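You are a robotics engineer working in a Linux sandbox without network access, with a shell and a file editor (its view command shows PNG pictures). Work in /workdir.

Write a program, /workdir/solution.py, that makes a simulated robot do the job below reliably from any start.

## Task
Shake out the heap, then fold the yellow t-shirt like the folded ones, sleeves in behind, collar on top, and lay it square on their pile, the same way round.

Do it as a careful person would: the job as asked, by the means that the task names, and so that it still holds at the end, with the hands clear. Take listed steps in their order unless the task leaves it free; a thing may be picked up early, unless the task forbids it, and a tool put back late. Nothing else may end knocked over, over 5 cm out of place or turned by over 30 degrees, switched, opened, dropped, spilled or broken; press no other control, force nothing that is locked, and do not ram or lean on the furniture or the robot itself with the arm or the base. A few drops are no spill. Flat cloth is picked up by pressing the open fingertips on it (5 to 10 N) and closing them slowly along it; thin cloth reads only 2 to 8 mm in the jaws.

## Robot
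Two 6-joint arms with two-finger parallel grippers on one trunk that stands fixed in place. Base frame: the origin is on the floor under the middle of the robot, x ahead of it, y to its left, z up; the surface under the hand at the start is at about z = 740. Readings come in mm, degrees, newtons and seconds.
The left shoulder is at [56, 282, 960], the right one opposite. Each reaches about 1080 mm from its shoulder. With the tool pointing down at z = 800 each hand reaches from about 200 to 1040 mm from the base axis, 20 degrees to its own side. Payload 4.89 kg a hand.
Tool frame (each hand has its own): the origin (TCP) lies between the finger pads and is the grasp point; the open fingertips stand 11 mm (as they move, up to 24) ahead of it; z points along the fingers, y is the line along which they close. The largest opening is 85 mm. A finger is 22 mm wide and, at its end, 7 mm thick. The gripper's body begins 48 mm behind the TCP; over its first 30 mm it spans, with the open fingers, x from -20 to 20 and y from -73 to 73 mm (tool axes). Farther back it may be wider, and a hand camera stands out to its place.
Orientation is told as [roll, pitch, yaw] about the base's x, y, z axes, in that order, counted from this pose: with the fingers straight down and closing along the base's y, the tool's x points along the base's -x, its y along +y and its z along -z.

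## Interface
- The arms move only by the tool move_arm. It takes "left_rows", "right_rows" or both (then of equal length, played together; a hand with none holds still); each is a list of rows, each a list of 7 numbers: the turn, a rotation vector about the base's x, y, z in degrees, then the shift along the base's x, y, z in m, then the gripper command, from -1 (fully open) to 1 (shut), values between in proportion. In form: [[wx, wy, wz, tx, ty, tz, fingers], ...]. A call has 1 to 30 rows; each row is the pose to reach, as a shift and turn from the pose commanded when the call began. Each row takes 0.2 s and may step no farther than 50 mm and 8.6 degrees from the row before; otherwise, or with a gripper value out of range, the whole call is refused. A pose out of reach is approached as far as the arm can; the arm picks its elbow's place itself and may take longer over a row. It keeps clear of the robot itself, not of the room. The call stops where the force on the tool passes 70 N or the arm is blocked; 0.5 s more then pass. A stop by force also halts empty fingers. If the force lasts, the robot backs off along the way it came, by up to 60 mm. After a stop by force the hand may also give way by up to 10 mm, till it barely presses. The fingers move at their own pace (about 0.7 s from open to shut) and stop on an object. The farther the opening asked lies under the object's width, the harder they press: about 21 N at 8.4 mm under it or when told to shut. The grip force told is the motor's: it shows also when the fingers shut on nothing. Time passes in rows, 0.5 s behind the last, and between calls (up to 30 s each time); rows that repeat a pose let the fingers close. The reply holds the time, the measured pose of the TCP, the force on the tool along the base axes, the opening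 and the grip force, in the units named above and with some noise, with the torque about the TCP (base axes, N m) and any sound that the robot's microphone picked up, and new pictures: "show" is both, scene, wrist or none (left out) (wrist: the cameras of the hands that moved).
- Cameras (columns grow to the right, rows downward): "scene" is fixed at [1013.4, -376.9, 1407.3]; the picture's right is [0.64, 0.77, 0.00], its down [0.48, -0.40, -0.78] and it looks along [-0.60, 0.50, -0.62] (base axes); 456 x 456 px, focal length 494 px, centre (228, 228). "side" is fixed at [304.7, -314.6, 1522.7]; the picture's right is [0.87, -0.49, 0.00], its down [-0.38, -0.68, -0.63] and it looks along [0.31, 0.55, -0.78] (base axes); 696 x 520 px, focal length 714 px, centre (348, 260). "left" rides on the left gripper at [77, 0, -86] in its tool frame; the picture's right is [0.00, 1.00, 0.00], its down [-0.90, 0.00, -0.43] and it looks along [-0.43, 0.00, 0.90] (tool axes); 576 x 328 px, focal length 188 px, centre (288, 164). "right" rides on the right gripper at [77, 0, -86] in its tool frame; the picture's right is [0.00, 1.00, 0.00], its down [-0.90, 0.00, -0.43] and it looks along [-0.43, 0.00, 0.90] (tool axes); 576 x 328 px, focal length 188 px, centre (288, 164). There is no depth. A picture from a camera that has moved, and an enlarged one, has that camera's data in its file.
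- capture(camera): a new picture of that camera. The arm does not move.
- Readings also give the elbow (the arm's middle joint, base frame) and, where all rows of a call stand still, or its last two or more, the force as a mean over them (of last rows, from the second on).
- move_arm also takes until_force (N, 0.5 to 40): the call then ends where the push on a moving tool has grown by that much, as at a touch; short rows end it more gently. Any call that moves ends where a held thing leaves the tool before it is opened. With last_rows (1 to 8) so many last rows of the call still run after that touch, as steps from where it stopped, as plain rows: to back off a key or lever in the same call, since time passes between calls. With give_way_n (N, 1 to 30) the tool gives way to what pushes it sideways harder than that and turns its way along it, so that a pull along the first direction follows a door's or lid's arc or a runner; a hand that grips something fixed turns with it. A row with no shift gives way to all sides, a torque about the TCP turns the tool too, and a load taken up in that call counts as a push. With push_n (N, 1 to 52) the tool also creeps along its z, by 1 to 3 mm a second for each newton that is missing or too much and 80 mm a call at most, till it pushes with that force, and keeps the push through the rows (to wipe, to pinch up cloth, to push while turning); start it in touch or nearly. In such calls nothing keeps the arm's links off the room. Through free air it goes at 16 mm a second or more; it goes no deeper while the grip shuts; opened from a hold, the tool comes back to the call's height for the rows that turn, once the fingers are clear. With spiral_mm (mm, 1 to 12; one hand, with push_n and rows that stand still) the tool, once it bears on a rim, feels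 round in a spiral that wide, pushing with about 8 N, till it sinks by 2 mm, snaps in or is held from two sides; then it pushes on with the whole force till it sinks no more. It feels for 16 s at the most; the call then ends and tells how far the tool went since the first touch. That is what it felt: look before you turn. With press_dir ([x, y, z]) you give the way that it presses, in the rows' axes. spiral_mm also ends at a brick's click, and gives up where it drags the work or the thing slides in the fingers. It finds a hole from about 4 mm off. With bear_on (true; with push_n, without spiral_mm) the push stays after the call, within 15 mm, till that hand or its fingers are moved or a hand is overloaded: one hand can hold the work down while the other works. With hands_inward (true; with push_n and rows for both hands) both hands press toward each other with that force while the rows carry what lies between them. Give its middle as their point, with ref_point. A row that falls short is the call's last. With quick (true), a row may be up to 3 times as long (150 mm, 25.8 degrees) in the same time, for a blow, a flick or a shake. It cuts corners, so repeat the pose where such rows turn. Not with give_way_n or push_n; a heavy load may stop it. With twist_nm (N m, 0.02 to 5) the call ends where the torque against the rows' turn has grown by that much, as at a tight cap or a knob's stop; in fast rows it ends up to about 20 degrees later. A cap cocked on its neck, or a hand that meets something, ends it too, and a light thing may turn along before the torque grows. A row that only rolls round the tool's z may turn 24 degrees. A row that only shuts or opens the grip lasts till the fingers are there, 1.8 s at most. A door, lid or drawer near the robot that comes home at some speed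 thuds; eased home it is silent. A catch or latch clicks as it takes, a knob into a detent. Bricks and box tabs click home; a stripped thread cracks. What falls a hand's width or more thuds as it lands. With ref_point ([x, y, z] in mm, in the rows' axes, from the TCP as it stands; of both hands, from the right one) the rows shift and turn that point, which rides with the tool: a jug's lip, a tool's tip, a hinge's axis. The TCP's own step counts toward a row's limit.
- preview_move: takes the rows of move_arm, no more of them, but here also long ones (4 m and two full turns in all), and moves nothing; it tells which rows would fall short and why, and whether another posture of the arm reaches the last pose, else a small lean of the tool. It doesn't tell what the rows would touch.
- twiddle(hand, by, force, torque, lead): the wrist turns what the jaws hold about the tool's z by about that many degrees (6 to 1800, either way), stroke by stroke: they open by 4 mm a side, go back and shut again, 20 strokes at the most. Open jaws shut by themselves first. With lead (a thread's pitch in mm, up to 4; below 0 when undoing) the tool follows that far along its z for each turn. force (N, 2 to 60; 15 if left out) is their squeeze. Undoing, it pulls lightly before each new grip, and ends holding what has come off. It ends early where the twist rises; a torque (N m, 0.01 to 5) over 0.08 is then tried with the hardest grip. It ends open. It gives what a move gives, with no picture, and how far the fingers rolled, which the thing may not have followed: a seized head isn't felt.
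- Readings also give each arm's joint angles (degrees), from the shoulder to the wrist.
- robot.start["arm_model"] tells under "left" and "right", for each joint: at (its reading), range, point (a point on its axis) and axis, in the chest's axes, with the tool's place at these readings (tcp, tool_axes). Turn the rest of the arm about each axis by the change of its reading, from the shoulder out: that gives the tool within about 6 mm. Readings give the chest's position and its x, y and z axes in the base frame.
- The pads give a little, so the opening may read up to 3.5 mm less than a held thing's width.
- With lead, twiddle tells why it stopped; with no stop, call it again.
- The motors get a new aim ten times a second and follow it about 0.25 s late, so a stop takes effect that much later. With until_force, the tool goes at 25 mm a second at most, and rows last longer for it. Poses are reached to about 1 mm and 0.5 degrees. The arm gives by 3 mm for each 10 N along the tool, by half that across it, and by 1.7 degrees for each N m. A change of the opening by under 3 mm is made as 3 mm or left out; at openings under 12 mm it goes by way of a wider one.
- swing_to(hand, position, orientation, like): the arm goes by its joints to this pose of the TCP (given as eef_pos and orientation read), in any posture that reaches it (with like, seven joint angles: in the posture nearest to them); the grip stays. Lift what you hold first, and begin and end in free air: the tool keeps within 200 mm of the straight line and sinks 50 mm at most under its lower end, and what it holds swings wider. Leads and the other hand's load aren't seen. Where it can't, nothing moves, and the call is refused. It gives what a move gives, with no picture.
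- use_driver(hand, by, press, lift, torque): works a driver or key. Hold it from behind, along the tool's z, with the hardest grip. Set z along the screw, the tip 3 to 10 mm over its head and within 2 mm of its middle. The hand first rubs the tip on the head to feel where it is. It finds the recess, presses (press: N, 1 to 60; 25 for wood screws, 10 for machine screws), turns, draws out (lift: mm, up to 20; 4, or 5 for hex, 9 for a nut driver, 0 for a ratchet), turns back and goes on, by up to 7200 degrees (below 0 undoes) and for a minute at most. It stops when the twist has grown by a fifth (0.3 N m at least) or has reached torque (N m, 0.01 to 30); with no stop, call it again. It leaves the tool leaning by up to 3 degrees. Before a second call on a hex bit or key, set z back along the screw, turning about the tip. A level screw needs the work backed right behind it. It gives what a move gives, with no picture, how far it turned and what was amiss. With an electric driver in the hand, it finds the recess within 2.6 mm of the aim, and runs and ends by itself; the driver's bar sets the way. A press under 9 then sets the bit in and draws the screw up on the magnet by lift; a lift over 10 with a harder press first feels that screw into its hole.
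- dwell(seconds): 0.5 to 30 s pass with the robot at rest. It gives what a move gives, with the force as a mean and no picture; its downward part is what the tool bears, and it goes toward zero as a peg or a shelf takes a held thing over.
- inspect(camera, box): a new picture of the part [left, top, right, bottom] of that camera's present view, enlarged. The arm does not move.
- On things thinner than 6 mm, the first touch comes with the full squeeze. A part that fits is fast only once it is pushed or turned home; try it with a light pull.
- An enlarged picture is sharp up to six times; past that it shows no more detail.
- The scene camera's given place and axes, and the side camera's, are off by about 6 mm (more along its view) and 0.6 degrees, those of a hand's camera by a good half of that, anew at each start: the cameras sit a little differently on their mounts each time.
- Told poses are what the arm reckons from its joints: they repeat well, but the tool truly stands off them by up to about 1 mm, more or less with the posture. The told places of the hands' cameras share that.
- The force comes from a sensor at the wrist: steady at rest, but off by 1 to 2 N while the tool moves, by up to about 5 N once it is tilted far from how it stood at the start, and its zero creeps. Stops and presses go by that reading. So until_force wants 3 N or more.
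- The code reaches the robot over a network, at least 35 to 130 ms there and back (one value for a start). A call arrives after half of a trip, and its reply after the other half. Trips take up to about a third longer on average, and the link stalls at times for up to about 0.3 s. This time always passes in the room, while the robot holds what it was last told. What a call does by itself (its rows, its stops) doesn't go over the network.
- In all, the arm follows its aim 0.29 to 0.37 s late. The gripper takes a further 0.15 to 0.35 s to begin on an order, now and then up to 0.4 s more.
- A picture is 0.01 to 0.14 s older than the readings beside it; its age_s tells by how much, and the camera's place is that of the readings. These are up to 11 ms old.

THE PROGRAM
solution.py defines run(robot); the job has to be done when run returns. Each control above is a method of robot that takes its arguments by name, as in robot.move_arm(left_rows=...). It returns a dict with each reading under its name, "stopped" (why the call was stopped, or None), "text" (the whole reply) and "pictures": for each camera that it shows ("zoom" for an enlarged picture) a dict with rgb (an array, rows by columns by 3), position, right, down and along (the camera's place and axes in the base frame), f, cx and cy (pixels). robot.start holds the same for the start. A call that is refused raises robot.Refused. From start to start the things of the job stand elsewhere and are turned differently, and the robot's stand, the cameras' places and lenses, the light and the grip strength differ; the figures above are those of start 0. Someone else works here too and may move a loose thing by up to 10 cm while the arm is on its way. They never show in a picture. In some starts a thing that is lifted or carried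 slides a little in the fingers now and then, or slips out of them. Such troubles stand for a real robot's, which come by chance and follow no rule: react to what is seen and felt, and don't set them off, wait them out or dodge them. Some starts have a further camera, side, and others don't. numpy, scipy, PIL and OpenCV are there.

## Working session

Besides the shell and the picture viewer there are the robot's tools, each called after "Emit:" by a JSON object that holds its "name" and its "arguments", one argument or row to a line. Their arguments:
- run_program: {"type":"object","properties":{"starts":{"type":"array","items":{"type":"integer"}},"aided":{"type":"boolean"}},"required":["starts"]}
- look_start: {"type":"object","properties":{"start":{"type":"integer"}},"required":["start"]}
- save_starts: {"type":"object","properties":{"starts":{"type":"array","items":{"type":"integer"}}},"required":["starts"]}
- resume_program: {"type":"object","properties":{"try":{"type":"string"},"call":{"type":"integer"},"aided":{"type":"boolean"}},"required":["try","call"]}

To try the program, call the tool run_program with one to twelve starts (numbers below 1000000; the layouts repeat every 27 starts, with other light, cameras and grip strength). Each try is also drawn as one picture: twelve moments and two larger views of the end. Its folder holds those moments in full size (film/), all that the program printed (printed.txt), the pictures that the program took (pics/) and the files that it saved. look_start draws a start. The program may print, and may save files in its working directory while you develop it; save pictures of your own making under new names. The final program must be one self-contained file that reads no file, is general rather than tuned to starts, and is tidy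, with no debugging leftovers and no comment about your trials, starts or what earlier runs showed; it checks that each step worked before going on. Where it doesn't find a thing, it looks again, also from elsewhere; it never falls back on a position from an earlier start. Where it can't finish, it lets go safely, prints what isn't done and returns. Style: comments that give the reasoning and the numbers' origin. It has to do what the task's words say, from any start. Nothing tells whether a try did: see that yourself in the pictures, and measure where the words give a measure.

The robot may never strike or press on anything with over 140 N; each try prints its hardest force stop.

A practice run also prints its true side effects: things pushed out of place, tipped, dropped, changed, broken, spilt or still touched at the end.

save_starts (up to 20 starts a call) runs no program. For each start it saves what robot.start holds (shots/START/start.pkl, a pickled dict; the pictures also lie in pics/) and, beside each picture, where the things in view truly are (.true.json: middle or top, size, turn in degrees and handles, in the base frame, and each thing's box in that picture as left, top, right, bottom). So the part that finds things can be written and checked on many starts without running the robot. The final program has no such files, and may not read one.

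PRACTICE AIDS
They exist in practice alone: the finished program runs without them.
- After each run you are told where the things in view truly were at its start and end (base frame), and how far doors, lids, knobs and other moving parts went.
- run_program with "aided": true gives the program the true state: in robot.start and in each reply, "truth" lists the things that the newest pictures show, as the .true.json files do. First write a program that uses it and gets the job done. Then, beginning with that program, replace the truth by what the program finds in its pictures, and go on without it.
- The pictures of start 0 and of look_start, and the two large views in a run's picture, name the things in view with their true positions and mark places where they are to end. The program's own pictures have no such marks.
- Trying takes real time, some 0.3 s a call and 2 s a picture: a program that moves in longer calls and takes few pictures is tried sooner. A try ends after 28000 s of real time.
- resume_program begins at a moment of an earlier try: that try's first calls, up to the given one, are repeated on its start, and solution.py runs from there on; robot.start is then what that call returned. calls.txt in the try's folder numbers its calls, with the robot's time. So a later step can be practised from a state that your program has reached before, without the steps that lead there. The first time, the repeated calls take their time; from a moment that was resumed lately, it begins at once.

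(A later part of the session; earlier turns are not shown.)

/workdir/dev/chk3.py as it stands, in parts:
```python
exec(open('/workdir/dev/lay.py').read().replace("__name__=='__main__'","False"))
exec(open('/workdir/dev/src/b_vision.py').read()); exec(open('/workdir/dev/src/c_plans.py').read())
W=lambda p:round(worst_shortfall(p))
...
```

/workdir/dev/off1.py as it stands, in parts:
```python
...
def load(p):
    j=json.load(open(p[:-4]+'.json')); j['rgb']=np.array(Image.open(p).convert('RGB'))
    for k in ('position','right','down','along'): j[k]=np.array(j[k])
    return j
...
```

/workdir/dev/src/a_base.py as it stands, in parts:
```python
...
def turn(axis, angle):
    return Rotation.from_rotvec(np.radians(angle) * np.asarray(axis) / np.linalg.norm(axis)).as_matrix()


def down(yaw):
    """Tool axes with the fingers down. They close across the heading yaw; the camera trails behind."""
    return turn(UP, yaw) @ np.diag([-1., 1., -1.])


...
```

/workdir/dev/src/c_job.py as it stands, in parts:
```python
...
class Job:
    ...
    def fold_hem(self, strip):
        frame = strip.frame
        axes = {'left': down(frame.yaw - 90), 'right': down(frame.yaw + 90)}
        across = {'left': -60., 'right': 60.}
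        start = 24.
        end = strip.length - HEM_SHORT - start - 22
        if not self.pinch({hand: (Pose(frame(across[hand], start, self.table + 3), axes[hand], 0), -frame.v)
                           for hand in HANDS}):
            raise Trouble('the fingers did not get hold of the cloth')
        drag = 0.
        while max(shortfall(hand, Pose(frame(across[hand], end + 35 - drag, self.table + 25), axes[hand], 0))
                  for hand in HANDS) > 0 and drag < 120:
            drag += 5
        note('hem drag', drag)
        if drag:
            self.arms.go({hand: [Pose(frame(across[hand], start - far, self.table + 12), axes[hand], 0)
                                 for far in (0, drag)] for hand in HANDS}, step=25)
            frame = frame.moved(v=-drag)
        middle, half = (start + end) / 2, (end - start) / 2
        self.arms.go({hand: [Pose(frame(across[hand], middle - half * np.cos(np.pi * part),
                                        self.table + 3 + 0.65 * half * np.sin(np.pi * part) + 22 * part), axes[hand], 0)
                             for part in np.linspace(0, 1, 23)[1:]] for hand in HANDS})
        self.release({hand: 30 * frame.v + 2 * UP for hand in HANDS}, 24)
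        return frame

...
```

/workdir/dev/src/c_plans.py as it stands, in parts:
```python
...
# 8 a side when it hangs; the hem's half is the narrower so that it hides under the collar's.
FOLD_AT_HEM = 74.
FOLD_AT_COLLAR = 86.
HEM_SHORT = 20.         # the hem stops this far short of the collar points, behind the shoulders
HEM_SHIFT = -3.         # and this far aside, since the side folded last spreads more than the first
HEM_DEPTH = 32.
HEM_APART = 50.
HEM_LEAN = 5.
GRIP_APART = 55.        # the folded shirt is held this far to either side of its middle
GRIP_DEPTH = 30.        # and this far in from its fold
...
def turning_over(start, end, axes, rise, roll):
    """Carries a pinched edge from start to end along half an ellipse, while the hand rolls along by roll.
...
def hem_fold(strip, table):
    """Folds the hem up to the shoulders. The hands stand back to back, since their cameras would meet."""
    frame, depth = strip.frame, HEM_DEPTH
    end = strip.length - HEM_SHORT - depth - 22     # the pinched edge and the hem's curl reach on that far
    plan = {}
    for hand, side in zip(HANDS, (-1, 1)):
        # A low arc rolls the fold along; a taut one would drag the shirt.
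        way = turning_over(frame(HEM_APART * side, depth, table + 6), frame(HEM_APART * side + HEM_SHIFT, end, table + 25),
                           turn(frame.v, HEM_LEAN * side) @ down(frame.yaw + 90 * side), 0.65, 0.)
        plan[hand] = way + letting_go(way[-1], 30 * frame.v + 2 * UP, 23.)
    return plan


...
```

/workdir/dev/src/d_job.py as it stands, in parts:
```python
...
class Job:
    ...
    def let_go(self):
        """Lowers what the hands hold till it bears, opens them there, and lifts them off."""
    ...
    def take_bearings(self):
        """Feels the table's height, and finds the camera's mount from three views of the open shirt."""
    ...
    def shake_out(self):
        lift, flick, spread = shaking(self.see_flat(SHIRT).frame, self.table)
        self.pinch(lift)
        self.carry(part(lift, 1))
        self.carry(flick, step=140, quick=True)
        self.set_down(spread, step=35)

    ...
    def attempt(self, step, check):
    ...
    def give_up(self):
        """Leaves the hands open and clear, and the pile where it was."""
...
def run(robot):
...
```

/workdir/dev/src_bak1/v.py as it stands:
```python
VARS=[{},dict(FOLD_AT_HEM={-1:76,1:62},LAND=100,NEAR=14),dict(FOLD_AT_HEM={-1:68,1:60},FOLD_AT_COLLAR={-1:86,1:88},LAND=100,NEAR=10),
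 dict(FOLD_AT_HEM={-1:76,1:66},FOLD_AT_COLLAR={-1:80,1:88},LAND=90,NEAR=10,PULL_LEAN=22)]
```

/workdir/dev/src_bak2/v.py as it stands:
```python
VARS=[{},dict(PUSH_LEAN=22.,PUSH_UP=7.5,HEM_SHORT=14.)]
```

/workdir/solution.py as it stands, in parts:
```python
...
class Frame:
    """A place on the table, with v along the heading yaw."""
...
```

```bash
cd /workdir; cat dev/src/d_job.py
```

```text
# ---------------------------------------------------------------- the job

PARK = Pose(np.array([430., 330., 950.]), down(0), OPEN)    # the left hand, out of the right camera's way
SURVEY = [(680., -200.), (380., -300.), (500., 150.), (650., -600.)]    # these views cover all within reach
MIDDLE = 225.       # from the open shirt's hem to its middle
ASKEW = 6.5         # a shirt's edge lies 1 to 5 off the outline on average, one with a part folded under far more
NEAT = 25.          # a neat shirt is this near to the pile's size and edges,
STICKING_OUT = 15.  # and nothing sticks out of it by more than this
TRIES = 3


class Job:
    def __init__(self, robot):
        self.robot = robot
        self.arms = Arms(robot)
        self.mount = np.zeros(6)
        self.table = TABLE_TOLD
        self.shirt = None                   # where the shirt's middle is expected
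        self.last_seen = None               # its edge in the latest look, and the height of that edge
        self.pile = None                    # where the pile is expected
        self.home = None                    # where it lay before it was pushed
        self.pile_top = TABLE_TOLD + 42.    # two shirts, until a touch tells
        self.beneath = None                 # how the pile lies under the shirt, once that hides it

    # ------------------------------------------------------------ looking

    def picture(self):
        return remounted(self.robot.capture(camera='right')['pictures']['right'], self.mount)

    def look(self, spot, yaw, height):
        """Pictures the spot with the right hand's camera from this far above the table."""
        # The camera trails 77 behind the TCP and 97 above the open fingertips. The view clear of the
        # fingers runs from 0.29 heights behind it to 0.65 ahead.
        tip = Frame(spot, yaw)(0, 77 - 0.17 * height, self.table + height - 97)
        goal = within_reach('right', Pose(tip, down(yaw), OPEN))
        self.arms.travel({'left': PARK, 'right': goal}, self.table + 120)
        return self.picture()

    def sightings(self, score, z, areas, guess, aside, height):
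        """Yields patches of a colour and size, each from as low a look as shows all of it.

        It looks at the guess first, if there is one, with the camera turned aside by so much, and then wherever
        a survey from high up shows the colour.
        """
        def fitting(picture):
            return [patch for patch in patches(picture, score(picture), clear_view(picture), z)
                    if (areas[0] if patch.whole else 0) < patch.area < areas[1]
                    and np.linalg.norm(patch.middle) < 1250]

        yaw = 0. if guess is None else wrap(guess.yaw + aside)
        surveyed = (patch.middle for view in SURVEY for patch in fitting(self.look(view, 0., 540))[:3])
        for spot in chain([] if guess is None else [guess.origin[:2]], surveyed):
            patch = None
            for now in range(height, 541, 80):
                found = fitting(self.look(spot, yaw, now))
                patch = min(found, key=lambda patch: np.linalg.norm(patch.middle - spot) / patch.area, default=None)
                if patch is None or patch.whole:
                    break
                spot = patch.middle
            if patch and patch.area > areas[0]:
                yield patch

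    def see_shirt(self, z, height, aside=None):
        """Unless told otherwise the camera looks along the shirt, from the end that is nearer to the robot."""
        if aside is None:
            aside = 0 if self.shirt is None or abs(self.shirt.yaw) < 90 else 180
        for patch in self.sightings(yellowness, z, (15e3, 25e4), self.shirt, aside, height):
            self.last_seen = patch.edge, z
            return patch
        raise Trouble('the yellow t-shirt is nowhere to be seen')

    def see_flat(self, outline):
        """Fits the outline of the open or half-folded shirt."""
        for _ in range(TRIES):
            patch = self.see_shirt(self.table + 2, 540)
            fit = fit_anyhow(patch, outline)
            note('shirt', fit, patch.whole)
            self.shirt = fit.frame.moved(v=MIDDLE)
            if patch.whole:
                break
        return fit

    def see_shape(self, z, aside=None):
        """Measures the shirt once both its sides are folded in."""
        shape = measure_shape(self.see_shirt(z, 380, aside), self.shirt.yaw)
        note('shape', shape)
        self.shirt = shape.frame.moved(v=shape.length / 2)
        return shape

    def see_strip(self):
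        return self.see_shape(self.table + 6, 90)       # so long a thing goes across the picture

    def see_bundle(self):
        return self.see_shape(self.table + 10)

    def see_laid(self):
        return self.see_shape(self.pile_top + 10, -90)

    def see_pile(self):
        if self.beneath is not None:
            self.shirt = self.pile
            self.pile = self.see_laid().frame.moved(*self.beneath)
            return
        # The outline is that of the top shirt's rounded edge, 7 below its top.
        for patch in self.sightings(coolness, self.pile_top - 7, (25e3, 5e4), self.pile, -90, 380):
            fit = fit_anyhow(patch, FOLDED)
            note('pile', fit)
            if fit.share > 0.8:
                self.pile = fit.frame
                return
        raise Trouble('the pile of folded shirts is nowhere to be seen')

    def glimpse_pile(self):
        """Finds the pile past the shirt that hangs over it, which hides a third of it. Tells whether it could."""
        picture = self.picture()
        for patch in patches(picture, coolness(picture), clear_view(picture), self.pile_top - 7):
            fit = fit_outline(patch.edge, FOLDED, [self.pile])
            note('glimpse', fit)
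            if min(fit.share, fit.cover) > 0.5:
                self.pile = fit.frame
                return True
        return False

    def check_unmoved(self):
        """From just above the shirt: is its edge still where it was seen? Someone may have moved it since."""
        edge, z = self.last_seen
        picture = self.picture()
        share = edge_share(picture, yellowness(picture), edge, z)
        note('unmoved', share)
        if share < 0.4:
            raise Miss('the shirt is no longer where it was seen')

    # ------------------------------------------------------------ handling cloth

    def feel(self, spot, yaw, z):
        """Sets the open fingers of the right hand on a thing expected at height z, and returns its height."""
        self.arms.travel({'right': Pose(np.r_[spot[:2], z + 20], down(yaw), OPEN)}, z + 60)
        return self.arms.touch('right', 50)

    def push(self, goal):
        """Slides the pile to the goal. The fingers stand as the pile first did, so that pushes do not turn it on."""
        way = pushing(Frame(self.pile.origin, self.home.yaw), goal, self.table)
        self.arms.travel({'right': way[0]}, self.table + 110)
        if not self.arms.move({'right': way[1:2]}, step=5, until_force=10):
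            self.arms.go({'right': way[:1]}, step=15)
            raise Miss('the fingers met something beside the pile')
        self.pile = Frame(goal, self.pile.yaw)
        self.arms.go({'right': way[2:]}, step=15)

    def holds(self):
        return all(self.arms.gap(hand) > 1.5 for hand in HANDS)     # empty jaws read under 1, cloth 2 to 8

    def let_go(self):
        """Lowers what the hands hold till it bears, opens them there, and lifts them off."""
        arms = self.arms
        shut = [hand for hand in HANDS if arms.aim[hand].gap < 10]
        drop = min([arms.aim[hand].tip[2] - self.table - 25 for hand in shut], default=0.)
        if drop > 0:
            arms.move({hand: [arms.shifted(hand, -drop * UP)] for hand in shut}, step=10, until_force=6)
        arms.move({hand: [arms.shifted(hand, 3 * UP, max(arms.aim[hand].gap, 30.))] * 4
                   + [arms.shifted(hand, max(0., self.table + 150 - arms.aim[hand].tip[2]) * UP, OPEN)]
                   for hand in HANDS}, step=15)

    def pinch(self, plan):
        """Takes up the flat cloth by its edge. One finger stays on it while the other sweeps the edge to it."""
        edge = self.last_seen[0]
        poses = {hand: way[0] for hand, way in plan.items()}
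        spots = {}
        for hand, pose in poses.items():
            outward = pose.axes[:, 1] * (pose.axes[:2, 1] @ (pose.tip[:2] - edge.mean(0)))
            frame = Frame(pose.tip, heading(outward))
            # Where the edge lies more than 6 further in than planned, as after a miss, the pinch follows it.
            seen = frame.local(edge)
            depth = seen[np.abs(seen[:, 0]) < 11, 1].max(initial=0.)
            note('depth', depth)
            spots[hand] = frame.moved(v=min(0., depth - PINCH_DEPTH + 6))

        def jaws(gaps, lift):
            return {hand: [Pose(spots[hand](0, gap / 2, pose.tip[2] + lift), pose.axes, gap) for gap in gaps]
                    for hand, pose in poses.items()}

        wide = PINCH_DEPTH + 10
        self.arms.travel({hand: way[0] for hand, way in jaws([wide], 50).items()}, self.table + 70)
        self.check_unmoved()
        self.arms.go(jaws([wide], 3), step=20)
        self.arms.go(jaws([wide] * 3 + list(np.linspace(wide, 0, 8)[1:]) + [0] * 2, 3), push_n=6, press_dir=[0, 0, -1])
        if not self.holds():
            raise Miss('the fingers did not catch the cloth')

    def grip_fold(self, plan, inward):
        """Takes the folded shirt by its fold in the same way; inward points from there to its collar."""
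        def jaws(gaps, lift=0.):
            return {hand: [Pose(way[0].tip - inward * gap / 2 + lift * UP, way[0].axes, gap) for gap in gaps]
                    for hand, way in plan.items()}

        wide = GRIP_DEPTH + 26
        self.arms.travel({hand: way[0] for hand, way in jaws([wide], 55).items()}, self.table + 70)
        self.check_unmoved()
        self.arms.go(jaws([wide], 15), step=20)
        # The fold is soft enough to be pressed by position: 5 above the table it gives 3 to 7 N.
        self.arms.go(jaws([wide] * 3), step=5)
        self.arms.go(jaws(list(np.linspace(wide, 0, 9)[1:]) + [0] * 3))
        if not self.holds():
            raise Miss('the fingers did not catch the fold')

    def carry(self, plan, step=44., **options):
        """Moves the hands with the cloth in them. A call also stops where that slips out."""
        arrived = self.arms.move(plan, step, **options)
        if not self.holds():
            raise Slip('the cloth slipped out of the fingers')
        if not arrived:
            raise Trouble('the arms could not carry the shirt: %s' % (self.arms.reading['stopped'] or 'out of reach'))

    def set_down(self, plan, step=44.):
        """Carries the cloth to the plan's end, opens the fingers, waits for them, and draws them off."""
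        self.carry(part(plan, 0, -3), step)
        self.arms.go({hand: [way[-3]] * 4 + way[-2:] for hand, way in plan.items()}, step=14)

    def fold(self, plan, drag):
        """Makes a fold, after dragging the shirt by the pinched edge to where the arms are long enough."""
        self.pinch(plan)
        if drag.any():
            self.carry({hand: [way[0]._replace(tip=way[0].tip + by + 5 * UP) for by in (0, drag)]
                        for hand, way in plan.items()}, step=25)
            self.shirt = Frame(self.shirt.origin + drag, self.shirt.yaw)
        self.set_down(part(shifted(plan, drag), 1))

    # ------------------------------------------------------------ the steps, each followed by its check

    def take_bearings(self):
        """Feels the table's height, and finds the camera's mount from three views of the open shirt."""
        shirt = self.see_flat(SHIRT).frame
        self.table = self.feel(self.shirt.origin, shirt.yaw, self.table + 3) - 3    # through two layers of cloth
        views = []
        for aside, height in ((0, 540), (90, 400), (-90, 400)):
            picture = self.look(self.shirt.origin, wrap(shirt.yaw + aside), height)
            found = patches(picture, yellowness(picture), clear_view(picture), self.table + 2)
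            views += [(picture, patch.pixels) for patch in found[:1]]
        if len(views) == 3:
            mount, error = fit_mount(views, shirt, self.table + 2)
            note('mount', mount, error, self.table)
            if error < 2.5:     # views that agree leave about 1; otherwise the told mount is the better one
                self.mount = mount

    def shake_out(self):
        lift, flick, spread = shaking(self.see_flat(SHIRT).frame, self.table)
        self.pinch(lift)
        self.carry(part(lift, 1))
        self.carry(flick, step=140, quick=True)
        self.set_down(spread, step=35)

    def lies_open(self):
        return self.see_flat(SHIRT).error < ASKEW

    def fold_left(self):
        fit = self.see_flat(SHIRT)
        peek(self, 'flat', self.shirt, 2, 300)
        if fit.error > ASKEW:
            raise Trouble('the shirt does not lie open')
        plan = side_fold(fit.frame, -1, self.table)
        # The left hand has to reach the right cuff next, with 35 to spare for the open jaws and the drag's error.
        far = least_shift([plan, side_fold(fit.frame.moved(u=35), 1, self.table)], -fit.frame.u, 190)
        note('drag', far)
        self.fold(plan, -far * fit.frame.u)

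    def is_half_folded(self):
        return self.see_flat(HALF_FOLDED).error < ASKEW

    def fold_right(self):
        fit = self.see_flat(HALF_FOLDED)
        peek(self, 'half', self.shirt.moved(u=80), 2, 260)
        if fit.error > ASKEW:
            raise Trouble('the shirt does not lie with just its left side folded in')
        # A fold is never quite where it was planned, so only the half that still lies open tells the place.
        edge = self.last_seen[0]
        shirt = fit_outline(edge[fit.frame.local(edge)[:, 0] > -40], SHIRT, [fit.frame]).frame
        self.fold(side_fold(shirt, 1, self.table), np.zeros(3))

    def is_strip(self):
        strip = self.see_strip()
        return strip.length > 400 and max(strip.widths) < PILE_SIZE[0] + NEAT

    def fold_hem(self):
        strip = self.see_strip()
        peek(self, 'sleeves', strip.frame.moved(v=320), 5)
        if strip.length < 400:
            raise Trouble('the shirt does not lie at full length')
        plan = hem_fold(strip, self.table)
        far = least_shift([plan], -strip.frame.v, 100)
        note('hem drag', far)
        self.fold(plan, -far * strip.frame.v)
        self.shirt = self.shirt.moved(v=strip.length / 4)

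    def is_folded(self):
        return roughly_pile_sized(self.see_bundle())

    def bring_near(self):
        """Slides the pile towards the left arm till both hands can lay the shirt on it."""
        self.see_pile()
        if self.home is None:
            self.pile_top = self.feel(self.pile.origin, self.pile.yaw - 90, self.pile_top) - 1      # it gives by 1
            note('pile top', self.pile_top)
            self.see_pile()
            self.home = self.pile
        for _ in range(TRIES):
            plan = laying(PILE_SIZE[1], self.pile, self.pile_top)
            note('near', worst_shortfall(plan))
            if worst_shortfall(plan) < 5:       # of the 14 that the arm's length leaves to spare
                return
            aside = min(wrap(heading(ARM_BASE['left'] - self.pile.origin) - self.pile.yaw), 90.)
            towards = self.pile.moved(yaw=aside).v
            # The pile may turn by a few degrees and trail behind the fingers, which costs up to 30 of reach.
            self.push(self.pile.origin + (least_shift([plan], towards, 300) + 30) * towards)
            self.see_pile()
        raise Trouble('the pile is out of reach')

    def turn_round(self):
        """Turns the folded shirt on the table till its collar points the opposite way to those on the pile.

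        Lifted by its fold and laid down the other way, it then comes to lie as they do, collar on top.
        """
        for _ in range(TRIES):
            bundle = self.see_bundle()
            if not roughly_pile_sized(bundle):
                raise Trouble('the shirt has come unfolded')
            angle = wrap(self.pile.yaw - bundle.frame.yaw - 90) - 90       # a half turn goes clockwise
            plan = lifting(bundle, self.table)
            note('turn', angle, worst_shortfall(plan))
            if abs(angle) < 25 and worst_shortfall(plan) < 5:       # the hands make up for the rest in the air
                return bundle
            # On its way it is drawn to where the right hand reaches its fold, with 30 to spare.
            turned = self.shirt.moved(yaw=angle)
            towards = Frame(turned.origin, heading(ARM_BASE['right'] - turned.origin)).v
            plan = lifting(bundle._replace(frame=turned.moved(v=-bundle.length / 2)), self.table)
            by = least_shift([shifted(plan, -30 * towards)], towards, 200) * towards
            note('by', by)
            # Its weight lies 10 towards the fold. The right hand turns freely to both sides of the heading -45.
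            yaw = -45 - angle / 2
            start = self.shirt(0, -10)
            start[2] = self.feel(start, yaw, self.table + 15)
            way = [Pose(start + done * by, down(yaw + done * angle), OPEN) for done in np.linspace(0, 1, 23)]
            self.arms.go({'right': way}, step=12, push_n=4, press_dir=[0, 0, -1])
            self.arms.go({'right': [self.arms.shifted('right', 50 * UP)]}, step=25)
            self.shirt = Frame(turned.origin + by, turned.yaw)
        raise Trouble('the shirt does not turn round')

    def stack(self):
        self.bring_near()
        bundle = self.turn_round()
        peek(self, 'bundle', self.shirt, 10)
        plan = lifting(bundle, self.table)
        self.grip_fold(plan, bundle.frame.v)
        self.carry(part(plan, 1))
        self.carry(part(laying(bundle.length, self.pile, self.pile_top), 0, 1), step=30)
        # Someone may have moved the pile meanwhile.
        found = self.glimpse_pile()
        peek(self, 'hang', self.pile)
        plan = laying(bundle.length, self.pile, self.pile_top)
        if not found or worst_shortfall(plan) > 12:
            self.set_down(putting_back(bundle, self.table), step=22)
            raise Miss('the pile is no longer where the hands reach it')
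        self.set_down(plan, step=22)
        self.shirt = self.pile

    def lies_on_pile(self):
        laid = self.see_laid()
        peek(self, 'pile', self.pile, self.pile_top + 10 - self.table)
        if np.abs(self.pile.local(self.shirt.origin)).max() > PILE_SIZE[1]:
            return False
        self.beneath = *laid.frame.local(self.pile.origin), self.pile.yaw - laid.frame.yaw
        seen = self.pile.local(self.last_seen[0])
        off = np.abs(np.r_[-seen.min(0), seen.max(0)] - np.tile(PILE_SIZE, 2) / 2).max()
        misfit = np.abs(np.ptp(seen, axis=0) - PILE_SIZE).max()
        askew = abs(wrap(laid.frame.yaw - self.pile.yaw))
        report = ('the shirt lies within %.0f mm of the edges of the pile, %.0f mm of its size and %.0f degrees '
                  'of its direction, and sticks out by %.0f mm' % (off, misfit, askew, laid.bulge))
        if max(off, misfit) > NEAT or askew > 15 or laid.bulge > STICKING_OUT:
            raise Trouble('not neat: ' + report)
        print('Measured:', report)
        return True

    def push_back(self):
        # The fingers push only on its long sides, and what they gain on less than 15 is not worth the touch.
        if self.home is not None and abs(Frame(self.pile.origin, self.home.yaw).local(self.home.origin)[0]) > 15:
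            self.push(self.home.origin)

    def pile_is_back(self):
        self.see_pile()
        peek(self, 'home', self.home, self.pile_top + 10 - self.table)
        note('home', self.home.local(self.pile.origin), wrap(self.pile.yaw - self.home.yaw))
        return np.linalg.norm(self.pile.origin - self.home.origin) < 40     # it may lie 50 off; a look errs by 10

    # ------------------------------------------------------------ the whole

    def attempt(self, step, check):
        for _ in range(TRIES):
            try:
                step()
            except (Miss, Slip) as trouble:
                print('Looking again:', trouble)
                self.let_go()
                if isinstance(trouble, Miss):
                    continue
            if check():
                return
        raise Trouble('it did not work in %d tries' % TRIES)

    def give_up(self):
        """Leaves the hands open and clear, and the pile where it was."""
        for step in (self.let_go, self.push_back):
            try:
                step()
            except (Trouble, self.robot.Refused) as trouble:
                print('Could not tidy up:', trouble)


def roughly_pile_sized(bundle):
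    """On the table the fold is fuller and the sides are narrower than they will be on the pile."""
    return np.abs(np.r_[bundle.widths, bundle.length] - PILE_SIZE[[0, 0, 1]]).max() < NEAT + 20


def run(robot):
    job = Job(robot)
    steps = [('shaking the shirt out', job.shake_out, job.lies_open),
             ('folding its left side in', job.fold_left, job.is_half_folded),
             ('folding its right side in', job.fold_right, job.is_strip),
             ('folding its hem up', job.fold_hem, job.is_folded),
             ('laying it neatly on the pile', job.stack, job.lies_on_pile),
             ('leaving the pile where it was', job.push_back, job.pile_is_back)]
    try:
        job.take_bearings()
        while steps:
            job.attempt(*steps[0][1:])
            del steps[0]
        print('Done: the shirt lies folded on the pile.')
    except (Trouble, robot.Refused) as trouble:
        print('Stopped:', trouble)
        job.give_up()
        print('Not done:', ', '.join(name for name, _, _ in steps))
```

```bash
cd /workdir; cat dev/src/z_dbg.py; cat dev/src/v.py
```

```text
# ======================================================== DEBUG
import time as _time
np.set_printoptions(precision=1,suppress=True,linewidth=220)
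_T0=_time.time()
_LOG=open('log.txt','w',buffering=1)
_LAST={}
def log(*a): print(*a,file=_LOG)
def fmt(x):
    if isinstance(x,Frame): return f"F({x.origin[0]:.1f},{x.origin[1]:.1f},{x.yaw:.1f})"
    if isinstance(x,tuple): return '('+' '.join(f"{k}={fmt(v)}" for k,v in zip(getattr(x,'_fields',range(9)),x))+')'
    if isinstance(x,(float,np.floating)): return f"{x:.2f}"
    return str(x)
def note(*a): log('#',*map(fmt,a))
def peek(job,tag,frame,thick=None,half=160):
    if thick is not None: zoomed_top(job,tag,frame,job.table+thick,half*2.1,half)
    tell(_LAST['r'],tag,frame)
PEEK_ALL=False
def _picture(self):
    _LAST['r']=self.robot.capture(camera='right'); return remounted(_LAST['r']['pictures']['right'],self.mount)
Job.picture=_picture

_play0=Arms._play
def _play(self,rows,options):
    ok=_play0(self,rows,options); L=self.reading
    s=f"  [{_time.time()-_T0:4.0f}r {L['time_s']:5.1f}s] n={len(rows)} ok={ok} { {k:v for k,v in options.items() if k!='show'} or ''}"
    for h in rows[0]:
        m=self.measured(h)
        s+=f" | {h[0]} tip {m.tip} miss {np.linalg.norm(m.tip-rows[-1][h].tip):.1f} F {np.array(L[h+'_ft_force'])} g {L[h+'_finger_gap']}/{L[h+'_finger_force']} sf {max(shortfall(h,r[h]) for r in rows):.0f}"
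    log(s)
    extra=[l for l in L['text'].split('\n') if not l.startswith(('left_','right_','chest','time_s')) and 'joints allow' not in l and 'force on the tool changed' not in l]
    if extra: log('      >>',extra)
    return ok
Arms._play=_play
def truth(reading,name):
    for t in reading.get('truth',[]):
        if name in t['name']: return t
def true_shirt(reading):
    t=truth(reading,'yellow'); c=np.array(t['own_corners']); o=(c[0]+c[1])/2
    return Frame(o,heading(np.array(t['neck'])-o))
def true_pile(reading,name='green'):
    t=truth(reading,name); return t and Frame(t['centre'],t['yaw']+90)
def rel(A,B): return 'none' if A is None or B is None else f"{A.local(B.origin)} {wrap(B.yaw-A.yaw):.1f}"
def projp(pic,P):
    d=np.asarray(P,float)-np.array(pic['position']); z=d@np.array(pic['along'])
    return np.array([pic['cx']+pic['f']*(d@np.array(pic['right']))/z, pic['cy']+pic['f']*(d@np.array(pic['down']))/z]),z
def zoom(robot,P,size=380,cams=('scene','side')):
    for c in cams:
        if c not in robot.start['pictures'] and c in ('side',): 
            try: pic=robot.capture(camera=c)['pictures'][c]
            except Exception: continue
        pic=robot.start['pictures'][c] if c in ('scene','side') and c in robot.start['pictures'] else robot.capture(camera=c)['pictures'][c]
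        uv,z=projp(pic,P); r=size/2*pic['f']/z; H,W=pic['rgb'].shape[:2]
        r=min(r,H/2-1); x=np.clip(uv[0],r,W-r); y=np.clip(uv[1],r,H-r)
        robot.inspect(camera=c,box=[int(x-r),int(y-r),int(x+r),int(y+r)])
def watch(job,tag,P,frame,size=420,cams=('side',)):
    robot=job.robot
    for c in cams:
        r=robot.capture(camera=c); pic=r['pictures'][c]
        uv,z=projp(pic,P); q=size/2*pic['f']/z; H,W=pic['rgb'].shape[:2]
        q=min(q,H/2-1); x=np.clip(uv[0],q,W-q); y=np.clip(uv[1],q,H-q)
        z=robot.inspect(camera=c,box=[int(x-q),int(y-q),int(x+q),int(y+q)])['pictures']['zoom'] if c in('side','scene') else pic
        _LAST['n']=_LAST.get('n',0)+1
        cv2.imwrite(f"k{_LAST['n']:02d}_{tag}.png",z['rgb'][:,:,::-1])
    tell(r,tag,frame)
def tell(r,tag,frame):
    t=truth(r,'yellow')
    if t:
        c=np.array(t['own_corners']+[t['neck']]); c=np.c_[frame.local(c),c[:,2]].round().astype(int)
        k=np.array(t['corners']); k=frame.local(k).round().astype(int)
        log('   W',tag,'hem',*c[:2].tolist(),'slv',*c[2:4].tolist(),'neck',c[4].tolist(),'top',t['top_z'],'box',*k.tolist(),'pile',rel(frame,true_pile(r)),'blue',rel(frame,true_pile(r,'blue')))
import os,re
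def start_no():
    m=re.search(r'start(\d+)',os.getcwd()); return int(m.group(1)) if m else None
def left_eye(P,hd,dist,pitch=68):
    """pose of the left hand from which its camera sees P, looking along heading hd"""
    F=Frame(P,hd); axes=turn(F.u,pitch)@down(hd)
    ray=turn(F.u,pitch+8)@-UP
    cam=np.asarray(P,float)-dist*ray
    return Pose(cam-77*axes[:,0]+(86+11)*axes[:,2],axes,OPEN)
def watch_left(job,tag,P,frame,size=340):
    r=job.robot.capture(camera='left'); pic=r['pictures']['left']
    uv,z=projp(pic,P); q=size/2*pic['f']/z; H,W=pic['rgb'].shape[:2]
    q=min(q,H/2-1); x=np.clip(uv[0],q,W-q); y=np.clip(uv[1],q,H-q)
    z=job.robot.inspect(camera='left',box=[int(x-q),int(y-q),int(x+q),int(y+q)])['pictures']['zoom']
    _LAST['n']=_LAST.get('n',0)+1
    cv2.imwrite(f"k{_LAST['n']:02d}_{tag}.png",z['rgb'][::-1,::-1,::-1])
    tell(r,tag,frame)
def topview(job,tag,pic,frame,z,half=160):
    g=np.arange(-half,half,0.5); P=frame.world(np.stack(np.meshgrid(g,-g),-1))
    im=cv2.remap(pic['rgb'][:,:,::-1],in_picture(pic,P,z).astype('f4')-0.5,None,cv2.INTER_CUBIC)
    for m,c in ((0,(255,0,0)),(25,(0,0,255)),(-25,(0,0,255))):
        cv2.rectangle(im,(int(2*(half-94.5-m)),int(2*(half-114.5-m))),(int(2*(half+94.5+m)),int(2*(half+114.5+m))),c,1)
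    _LAST['n']=_LAST.get('n',0)+1
    cv2.imwrite(f"k{_LAST['n']:02d}_{tag}.png",im)
def zoomed_top(job,tag,frame,z,size=340,half=160):
    pic=_LAST['r']['pictures']['right']; uv,d=projp(pic,frame(0,0,z)); q=size/2*pic['f']/d*1.15; H,W=pic['rgb'].shape[:2]
    q=min(q,H/2-1); x=np.clip(uv[0],q,W-q); y=np.clip(uv[1],q,H-q)
    zp=job.robot.inspect(camera='right',box=[int(x-q),int(y-q),int(x+q),int(y+q)])['pictures']['zoom']
    topview(job,tag,remounted(zp,job.mount),frame,z,half)

_run0=run
VARS=[{}]
def run(robot):
    import traceback
    V=pick_variant(); log('# V',V); globals().update({k:v for k,v in V.items() if k.isupper()})
    globals()['HALF_FOLDED']=np.r_[SHIRT[:9], [(-FOLD_AT_COLLAR, 433), (-FOLD_AT_HEM - 6, 0)]]
    try: main(robot)
    except Exception as e:
        log(traceback.format_exc()); print('EXC',repr(e)[:150])
def main(robot): _run0(robot)
def pick_variant(): return VARS[(start_no()//27)%len(VARS)]
VARS=[dict(FOLD_AT_HEM=69.),dict(FOLD_AT_HEM=72.)]
```

```bash
cd /workdir; cp -r dev/src dev/src_bak3; python3 - <<'E'
p='dev/src/c_plans.py'
s=open(p).read()
s=s.replace("FOLD_AT_HEM = 74.","FOLD_AT_HEM = 72.")
s=s.replace("""HEM_DEPTH = 32.
HEM_APART = 50.
HEM_LEAN = 5.
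""","""HEM_DEPTH = 32.         # the hem is pinched this far in from its edge
HEM_APART = 50.         # and this far to either side: well inside the side folds, so that their flaps are caught
HEM_LEAN = 5.           # upright hands would meet if under 120 apart, so they lean away from each other
""")
s=s.replace("""        way = turning_over(frame(HEM_APART * side, depth, table + 6), frame(HEM_APART * side + HEM_SHIFT, end, table + 25),
                           turn(frame.v, HEM_LEAN * side) @ down(frame.yaw + 90 * side), 0.65, 0.)
""","""        way = turning_over(frame(HEM_APART * side, HEM_DEPTH, table + 6),
                           frame(HEM_APART * side + HEM_SHIFT, end, table + 25),
                           turn(frame.v, HEM_LEAN * side) @ down(frame.yaw + 90 * side), 0.65, 0.)
""")
s=s.replace("""    frame, depth = strip.frame, HEM_DEPTH
    end = strip.length - HEM_SHORT - depth - 22     # the pinched edge and the hem's curl reach on that far
""","""    frame = strip.frame
    end = strip.length - HEM_SHORT - HEM_DEPTH - 22     # the pinched edge and the hem's curl reach on that far
""")
open(p,'w').write(s)
E
echo 'VARS=[{}]' > dev/src/v.py
cat > dev/final.sh <<'E'
#!/bin/bash
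# builds the final, self-contained solution.py
cd /workdir/dev/src; cat a_base.py b_vision.py c_plans.py d_job.py | grep -vE '^\s*(note|peek)\(' > /workdir/solution.py; cd /workdir; python3 -m py_compile solution.py && echo built; awk 'length>120{print FILENAME": "FNR": long"}' solution.py; python3 -m pyflakes solution.py 2>/dev/null
E
chmod +x dev/final.sh; dev/final.sh; wc solution.py; grep -n "note(\|peek(" solution.py; cat dev/off1.py | head -40; cat dev/last.py; ls runs | tail -15
```

```text
built
 1032  6692 50904 solution.py
import json,glob,re,sys
from PIL import Image
for f in ('a_base','b_vision','c_plans'): exec(open(f'/workdir/dev/src/{f}.py').read())
np.set_printoptions(precision=1,suppress=True,linewidth=200)
def load(p):
    j=json.load(open(p[:-4]+'.json')); j['rgb']=np.array(Image.open(p).convert('RGB'))
    for k in ('position','right','down','along'): j[k]=np.array(j[k])
    return j
if __name__=='__main__':
  print(open('runs/029_start19/pics/051_right.json').read())
  for d in sorted(glob.glob('runs/029_start*')):
    log=open(d+'/log.txt').read()
    mount=np.array(re.search(r'# mount \[(.*?)\]',log).group(1).split(),float)
    zs=sorted(glob.glob(d+'/pics/*_zoom.png')); rs=sorted(glob.glob(d+'/pics/*_right.png'))
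    out=d.split('start')[1]
    for tag,zp,z in zip(('half','strip','bundle','laid','home'),zs,(742,746,750,791,791)):
        if tag=='half': continue
        p=[r for r in rs if r<zp][-1]; pic=remounted(load(p),mount)
        pa=patches(pic,yellowness(pic),clear_view(pic),z)[0]
        _,size,angle=cv2.minAreaRect(pa.edge.astype('f4')); lw=angle+90*(size[1]>size[0])
        ss=sorted([measure_along(pa,lw+a) for a in (0,180)],key=lambda s:-s.neck)
        s=ss[0]
        out+=f" | {tag} y{s.frame.yaw:.0f} L{s.length:.0f} w{s.widths.round()} b{s.bulge:.0f} n{s.neck:.1f}/{ss[1].neck:.1f}"
    print(out)
import sys,cv2,numpy as np,glob
# last.py size cols dirs : the last k picture of each run
h=int(sys.argv[1]); n=int(sys.argv[2]); ims=[]
for d in sys.argv[3:]:
    f=sorted(glob.glob(d+'/k[0-9]*.png'))[-1]; im=cv2.resize(cv2.imread(f),(h,h),interpolation=cv2.INTER_AREA)
    cv2.putText(im,d.split('start')[-1]+' '+f.split('/')[-1][4:-4],(3,14),0,0.5,(0,0,255),1); ims.append(im)
while len(ims)%n: ims.append(np.zeros_like(ims[0]))
cv2.imwrite('/workdir/dev/o.png',np.vstack([np.hstack(ims[i:i+n]) for i in range(0,len(ims),n)]))
041_start22
041_start49
041_start76
042_start11
042_start13
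042_start17
042_start23
042_start33
042_start4
042_start46
042_start48
042_start49
042_start51
042_start53
042_start7
```

```bash
cd /workdir; ls runs/042_start33; cat runs/042_start33/printed.txt; for s in 33 46 48 49 51 53; do grep -E "W (bundle|pile|home)" runs/042_start$s/log.txt | cut -c1-260;  grep "# shape" runs/042_start$s/log.txt | tail -3|cut -c1-200; done
```

```text
calls.txt
film
film.png
k01_flat.png
k02_half.png
k03_sleeves.png
k04_bundle.png
k05_pile.png
k06_home.png
log.txt
pics
printed.txt
solution.py
Measured: the shirt lies within 14 mm of the edges of the pile, 21 mm of its size and 0 degrees of its direction, and sticks out by 2 mm
Done: the shirt lies folded on the pile.
   W bundle hem [-1, 66, 745] [-10, 65, 758] slv [42, 24, 746] [-48, 4, 756] neck [6, 105, 742] top 787.0 box [90, -109] [87, 100] [-84, 99] [-82, -116] pile none blue none
   W pile hem [-32, 41, 786] [22, 42, 785] slv [-28, 69, 795] [41, 28, 795] neck [-8, 119, 781] top 815.0 box [-98, 111] [-77, -120] [80, -110] [94, 111] pile [-0.7  2.8] -0.7 blue [ 4.5 14.8] -1.7
   W home hem [-33, 42, 786] [21, 40, 785] slv [-29, 69, 795] [39, 25, 795] neck [-5, 119, 780] top 816.0 box [-97, 115] [-87, -116] [72, -114] [95, 107] pile [-4.5  2.1] -2.9 blue [-2.  15.3] -2.9
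# shape (frame=F(676.7,178.9,-117.2) length=238.62 widths=[174.4 179. ] bulge=1.26 neck=13.00)
# shape (frame=F(720.8,-399.9,55.5) length=247.17 widths=[178.6 199.6] bulge=1.92 neck=4.73)
# shape (frame=F(808.6,-476.8,50.3) length=247.38 widths=[179.1 200.5] bulge=1.87 neck=4.43)
   W bundle hem [-2, 72, 749] [-12, 79, 752] slv [47, 1, 749] [-48, 12, 754] neck [0, 105, 742] top 777.0 box [85, -105] [89, 98] [-83, 102] [-84, -105] pile none blue none
   W pile hem [-49, 56, 789] [45, 63, 786] slv [-44, 40, 804] [32, 45, 786] neck [-1, 118, 779] top 816.0 box [-78, -119] [77, -109] [90, 112] [-94, 109] pile [-0.6  2.3] -1.0 blue [15.4 11.4] -2.0
   W home hem [-48, 51, 788] [45, 55, 786] slv [-45, 34, 804] [32, 37, 786] neck [1, 112, 779] top 816.0 box [-83, -123] [72, -119] [91, 102] [-91, 105] pile [-3.6 -5.3] -2.7 blue [8.3 4.8] -2.7
# shape (frame=F(709.7,157.6,-135.7) length=236.37 widths=[179.  178.9] bulge=1.36 neck=13.41)
# shape (frame=F(655.7,-455.4,41.0) length=244.78 widths=[177.  204.4] bulge=1.67 neck=4.33)
# shape (frame=F(681.1,-494.8,35.7) length=245.39 widths=[177.7 204.5] bulge=1.51 neck=4.70)
   W bundle hem [-2, 78, 746] [-22, 80, 748] slv [57, 15, 750] [-49, 11, 755] neck [0, 106, 742] top 776.0 box [83, -106] [83, 104] [-81, 104] [-81, -108] pile none blue none
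   W pile hem [-30, 65, 785] [39, 65, 787] slv [-43, 56, 803] [37, 56, 787] neck [10, 121, 774] top 815.0 box [-79, -102] [79, -108] [101, 111] [-92, 113] pile [-0.8  1.8] -1.5 blue [13.9 11.8] -3.5
   W home hem [-30, 64, 785] [39, 64, 787] slv [-43, 55, 803] [37, 55, 787] neck [10, 120, 774] top 815.0 box [-79, -103] [79, -109] [101, 110] [-92, 112] pile [-0.6  0.8] -1.4 blue [14.1 10.7] -3.4
# shape (frame=F(644.1,93.3,-134.5) length=237.32 widths=[171.1 174.4] bulge=1.15 neck=13.35)
# shape (frame=F(679.0,-494.7,38.8) length=239.86 widths=[173.8 196.7] bulge=2.75 neck=5.05)
# shape (frame=F(679.4,-495.2,39.2) length=239.07 widths=[173.9 196.3] bulge=2.29 neck=5.23)
   W bundle hem [0, 65, 745] [-12, 78, 744] slv [49, 20, 748] [-47, 19, 752] neck [1, 105, 742] top 776.0 box [85, -111] [89, 95] [-81, 105] [-86, -113] pile none blue none
   W pile hem [-44, 63, 787] [36, 58, 787] slv [-47, 52, 803] [43, 40, 790] neck [5, 120, 774] top 815.0 box [-87, 115] [-76, -106] [83, -104] [85, 118] pile [-1.1  1. ] -1.0 blue [ 7.  11.3] -4.0
   W home hem [-43, 62, 787] [38, 57, 787] slv [-46, 51, 803] [45, 39, 790] neck [7, 119, 774] top 815.0 box [-85, 114] [-76, -107] [84, -105] [87, 117] pile [-0.  -0.1] -1.2 blue [ 8.2 10.2] -4.2
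# shape (frame=F(686.1,191.4,-125.8) length=236.07 widths=[175.4 178.8] bulge=1.15 neck=12.93)
# shape (frame=F(746.8,-395.3,48.5) length=240.11 widths=[179.5 188.9] bulge=2.18 neck=5.45)
# shape (frame=F(746.6,-395.3,48.5) length=239.25 widths=[179.4 188.8] bulge=2.44 neck=5.10)
   W bundle hem [-3, 73, 746] [-25, 81, 747] slv [47, 3, 753] [-50, 8, 756] neck [-4, 105, 742] top 774.0 box [79, -114] [78, 102] [-84, 102] [-84, -118] pile [-112.3  296.1] 174.1 blue [-127.1  293.7] 172.1
   W pile hem [-38, 56, 784] [39, 49, 785] slv [-42, 56, 806] [43, 46, 788] neck [9, 122, 779] top 817.0 box [-82, 117] [-78, -111] [81, -106] [91, 115] pile [0.7 3.2] -0.0 blue [15.2  7.1] -2.0
   W home hem [-37, 48, 784] [42, 42, 785] slv [-41, 48, 806] [46, 40, 788] neck [9, 116, 780] top 817.0 box [-81, 109] [-74, -119] [86, -111] [91, 110] pile [-2.5 -2.2] 0.8 blue [6.5 2.2] -0.2
# shape (frame=F(609.6,152.3,-99.1) length=235.34 widths=[170.7 170.1] bulge=1.02 neck=13.40)
# shape (frame=F(630.4,-393.2,76.9) length=245.87 widths=[180.1 189.8] bulge=1.89 neck=5.85)
# shape (frame=F(771.3,-552.9,72.0) length=247.56 widths=[183.4 191.6] bulge=1.88 neck=5.46)
   W bundle hem [-4, 76, 745] [-33, 86, 746] slv [62, 14, 750] [-52, 12, 755] neck [-7, 104, 742] top 778.0 box [79, -109] [83, 97] [-87, 101] [-85, -109] pile none blue none
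   W pile hem [-43, 64, 787] [36, 72, 787] slv [-61, 43, 806] [31, 57, 798] neck [4, 118, 781] top 820.0 box [-104, 95] [-76, -111] [85, -100] [84, 115] pile [0.7 1.1] -0.9 blue [ 7.2 13.4] -2.9
   W home hem [-43, 64, 787] [35, 72, 787] slv [-62, 43, 806] [31, 57, 798] neck [3, 118, 781] top 820.0 box [-105, 95] [-76, -111] [85, -100] [83, 115] pile [-0.1  1.1] -0.8 blue [ 6.4 13.4] -2.8
# shape (frame=F(673.3,156.7,-124.6) length=234.06 widths=[172.  174.7] bulge=0.99 neck=12.53)
# shape (frame=F(714.4,-441.8,53.6) length=240.22 widths=[171.3 189.8] bulge=1.68 neck=2.65)
# shape (frame=F(714.5,-441.6,53.5) length=240.37 widths=[171.4 190.2] bulge=1.50 neck=3.01)
```

```bash
cd /workdir; ls shots | head -40 | tr '\n' ' '; python3 - <<'E'
import json,glob,numpy as np
for d in sorted(glob.glob('shots/*'),key=lambda s:int(s.split('/')[1]))[:27]:
    T={}
    for f in glob.glob(d+'/pics/*.true.json')+glob.glob(d+'/*.true.json'):
        j=json.load(open(f)); j=j if isinstance(j,list) else j.get('things',j)
        for t in j: T[t['name']]=t
    g=[t for n,t in T.items() if 'green' in n]; b=[t for n,t in T.items() if 'blue' in n]
    if g and b:
        g,b=g[0],b[0]; a=np.radians(g['yaw']+90); v=np.array([np.cos(a),np.sin(a)]); u=np.array([v[1],-v[0]])
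        dd=np.array(b['centre'][:2])-g['centre'][:2]
        print(d,np.round([dd@u,dd@v],1),round(b['yaw']-g['yaw'],1),g.get('size'),b.get('size'))
E
```

```text
0 1 10 1031 104 11 12 123456 13 14 15 16 17 18 19 2 20 20011 21 22 23 24 25 250001 26 3 4 400003 5 50 5003 555555 6 7 700001 77 77777 8 850000 9 shots/0 [ 1.9 13.3] -3.0 [189.0, 229.0, 21.0] [189.0, 229.0, 21.0]
shots/1 [ 2.3 13.2] -3.0 [189.0, 229.0, 21.0] [189.0, 229.0, 21.0]
shots/2 [ 1.9 12.7] -3.0 [189.0, 229.0, 21.0] [189.0, 229.0, 21.0]
shots/3 [ 6.3 12.4] -2.0 [189.0, 229.0, 21.0] [189.0, 229.0, 21.0]
shots/4 [ 6.5 10.5] -2.0 [189.0, 229.0, 21.0] [189.0, 229.0, 21.0]
shots/5 [ 8.5 11.3] -2.0 [189.0, 229.0, 21.0] [189.0, 229.0, 21.0]
shots/6 [ 3.1 13.9] -2.0 [189.0, 229.0, 21.0] [189.0, 229.0, 21.0]
shots/7 [ 8.7 11.2] -3.0 [189.0, 229.0, 21.0] [189.0, 229.0, 21.0]
shots/8 [12.  10.8] -3.0 [189.0, 229.0, 21.0] [189.0, 229.0, 21.0]
shots/9 [13.8 10.7] -3.0 [189.0, 229.0, 21.0] [189.0, 229.0, 21.0]
shots/10 [ 2.1 13.3] -2.0 [189.0, 229.0, 21.0] [189.0, 229.0, 21.0]
shots/11 [ 6.3 12.4] -3.0 [189.0, 229.0, 21.0] [189.0, 229.0, 21.0]
shots/12 [ 9.8 10.5] -2.0 [189.0, 229.0, 21.0] [189.0, 229.0, 21.0]
shots/13 [11.5  9.8] -3.0 [189.0, 229.0, 21.0] [189.0, 229.0, 21.0]
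shots/14 [ 5.7 11.5] -3.0 [189.0, 229.0, 21.0] [189.0, 229.0, 21.0]
shots/15 [ 1.4 13.4] -2.0 [189.0, 229.0, 21.0] [189.0, 229.0, 21.0]
shots/16 [ 9.7 11.5] -3.0 [189.0, 229.0, 21.0] [189.0, 229.0, 21.0]
shots/17 [ 8.  10.5] -3.0 [189.0, 229.0, 21.0] [189.0, 229.0, 21.0]
shots/18 [ 2.5 13.9] -3.0 [189.0, 229.0, 21.0] [189.0, 229.0, 21.0]
shots/19 [11.7 10.2] -3.0 [189.0, 229.0, 21.0] [189.0, 229.0, 21.0]
shots/20 [ 6.3 12.4] -3.0 [189.0, 229.0, 21.0] [189.0, 229.0, 21.0]
shots/21 [14.4 10.3] -2.0 [189.0, 229.0, 21.0] [189.0, 229.0, 21.0]
shots/22 [ 8.  10.5] -3.0 [189.0, 229.0, 21.0] [189.0, 229.0, 21.0]
shots/24 [8.  9.7] -2.0 [189.0, 229.0, 21.0] [189.0, 229.0, 21.0]
shots/25 [3.9 7. ] -2.0 [189.0, 229.0, 21.0] [189.0, 229.0, 21.0]
shots/26 [ 6.3 12.4] -2.0 [189.0, 229.0, 21.0] [189.0, 229.0, 21.0]
```

```bash
cd /workdir; python3 - <<'E'
p='dev/src/d_job.py'
s=open(p).read()
a=s.index("    def give_up(self):"); b=s.index("def roughly_pile_sized")
s=s[:a]+'''    def work(self, *steps):
        """Takes the steps in their order. Where one fails, it lets go and returns the names of those left."""
        for index, (_, step, check) in enumerate(steps):
            try:
                self.attempt(step, check)
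            except (Trouble, self.robot.Refused) as trouble:
                print('Stopped:', trouble)
                self.let_go()
                return [name for name, _, _ in steps[index:]]
        return []


'''+s[b:]
a=s.index("def run(robot):")
s=s[:a]+'''def run(robot):
    job = Job(robot)
    undone = job.work(('shaking the shirt out', job.shake_out, job.lies_open),
                      ('folding its left side in', job.fold_left, job.is_half_folded),
                      ('folding its right side in', job.fold_right, job.is_strip),
                      ('folding its hem up', job.fold_hem, job.is_folded),
                      ('laying it neatly on the pile', job.stack, job.lies_on_pile))
    if job.home is not None:
        undone += job.work(('leaving the pile where it was', job.push_back, job.pile_is_back))
    print('Not done: ' + ', '.join(undone) if undone else 'Done: the shirt lies folded on the pile.')
'''
s=s.replace("""    def shake_out(self):
        lift,""","""    def shake_out(self):
        if self.shirt is None:
            self.take_bearings()
        lift,""")
s=s.replace("if self.home is not None and abs(Frame(","if abs(Frame(")
open(p,'w').write(s)
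E
dev/final.sh; tail -45 solution.py
```

```text
built
        self.see_pile()
        return np.linalg.norm(self.pile.origin - self.home.origin) < 40     # it may lie 50 off; a look errs by 10

    # ------------------------------------------------------------ the whole

    def attempt(self, step, check):
        for _ in range(TRIES):
            try:
                step()
            except (Miss, Slip) as trouble:
                print('Looking again:', trouble)
                self.let_go()
                if isinstance(trouble, Miss):
                    continue
            if check():
                return
        raise Trouble('it did not work in %d tries' % TRIES)

    def work(self, *steps):
        """Takes the steps in their order. Where one fails, it lets go and returns the names of those left."""
        for index, (_, step, check) in enumerate(steps):
            try:
                self.attempt(step, check)
            except (Trouble, self.robot.Refused) as trouble:
                print('Stopped:', trouble)
                self.let_go()
                return [name for name, _, _ in steps[index:]]
        return []


def roughly_pile_sized(bundle):
    """On the table the fold is fuller and the sides are narrower than they will be on the pile."""
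    return np.abs(np.r_[bundle.widths, bundle.length] - PILE_SIZE[[0, 0, 1]]).max() < NEAT + 20


def run(robot):
    job = Job(robot)
    undone = job.work(('shaking the shirt out', job.shake_out, job.lies_open),
                      ('folding its left side in', job.fold_left, job.is_half_folded),
                      ('folding its right side in', job.fold_right, job.is_strip),
                      ('folding its hem up', job.fold_hem, job.is_folded),
                      ('laying it neatly on the pile', job.stack, job.lies_on_pile))
    if job.home is not None:
        undone += job.work(('leaving the pile where it was', job.push_back, job.pile_is_back))
    print('Not done: ' + ', '.join(undone) if undone else 'Done: the shirt lies folded on the pile.')
```

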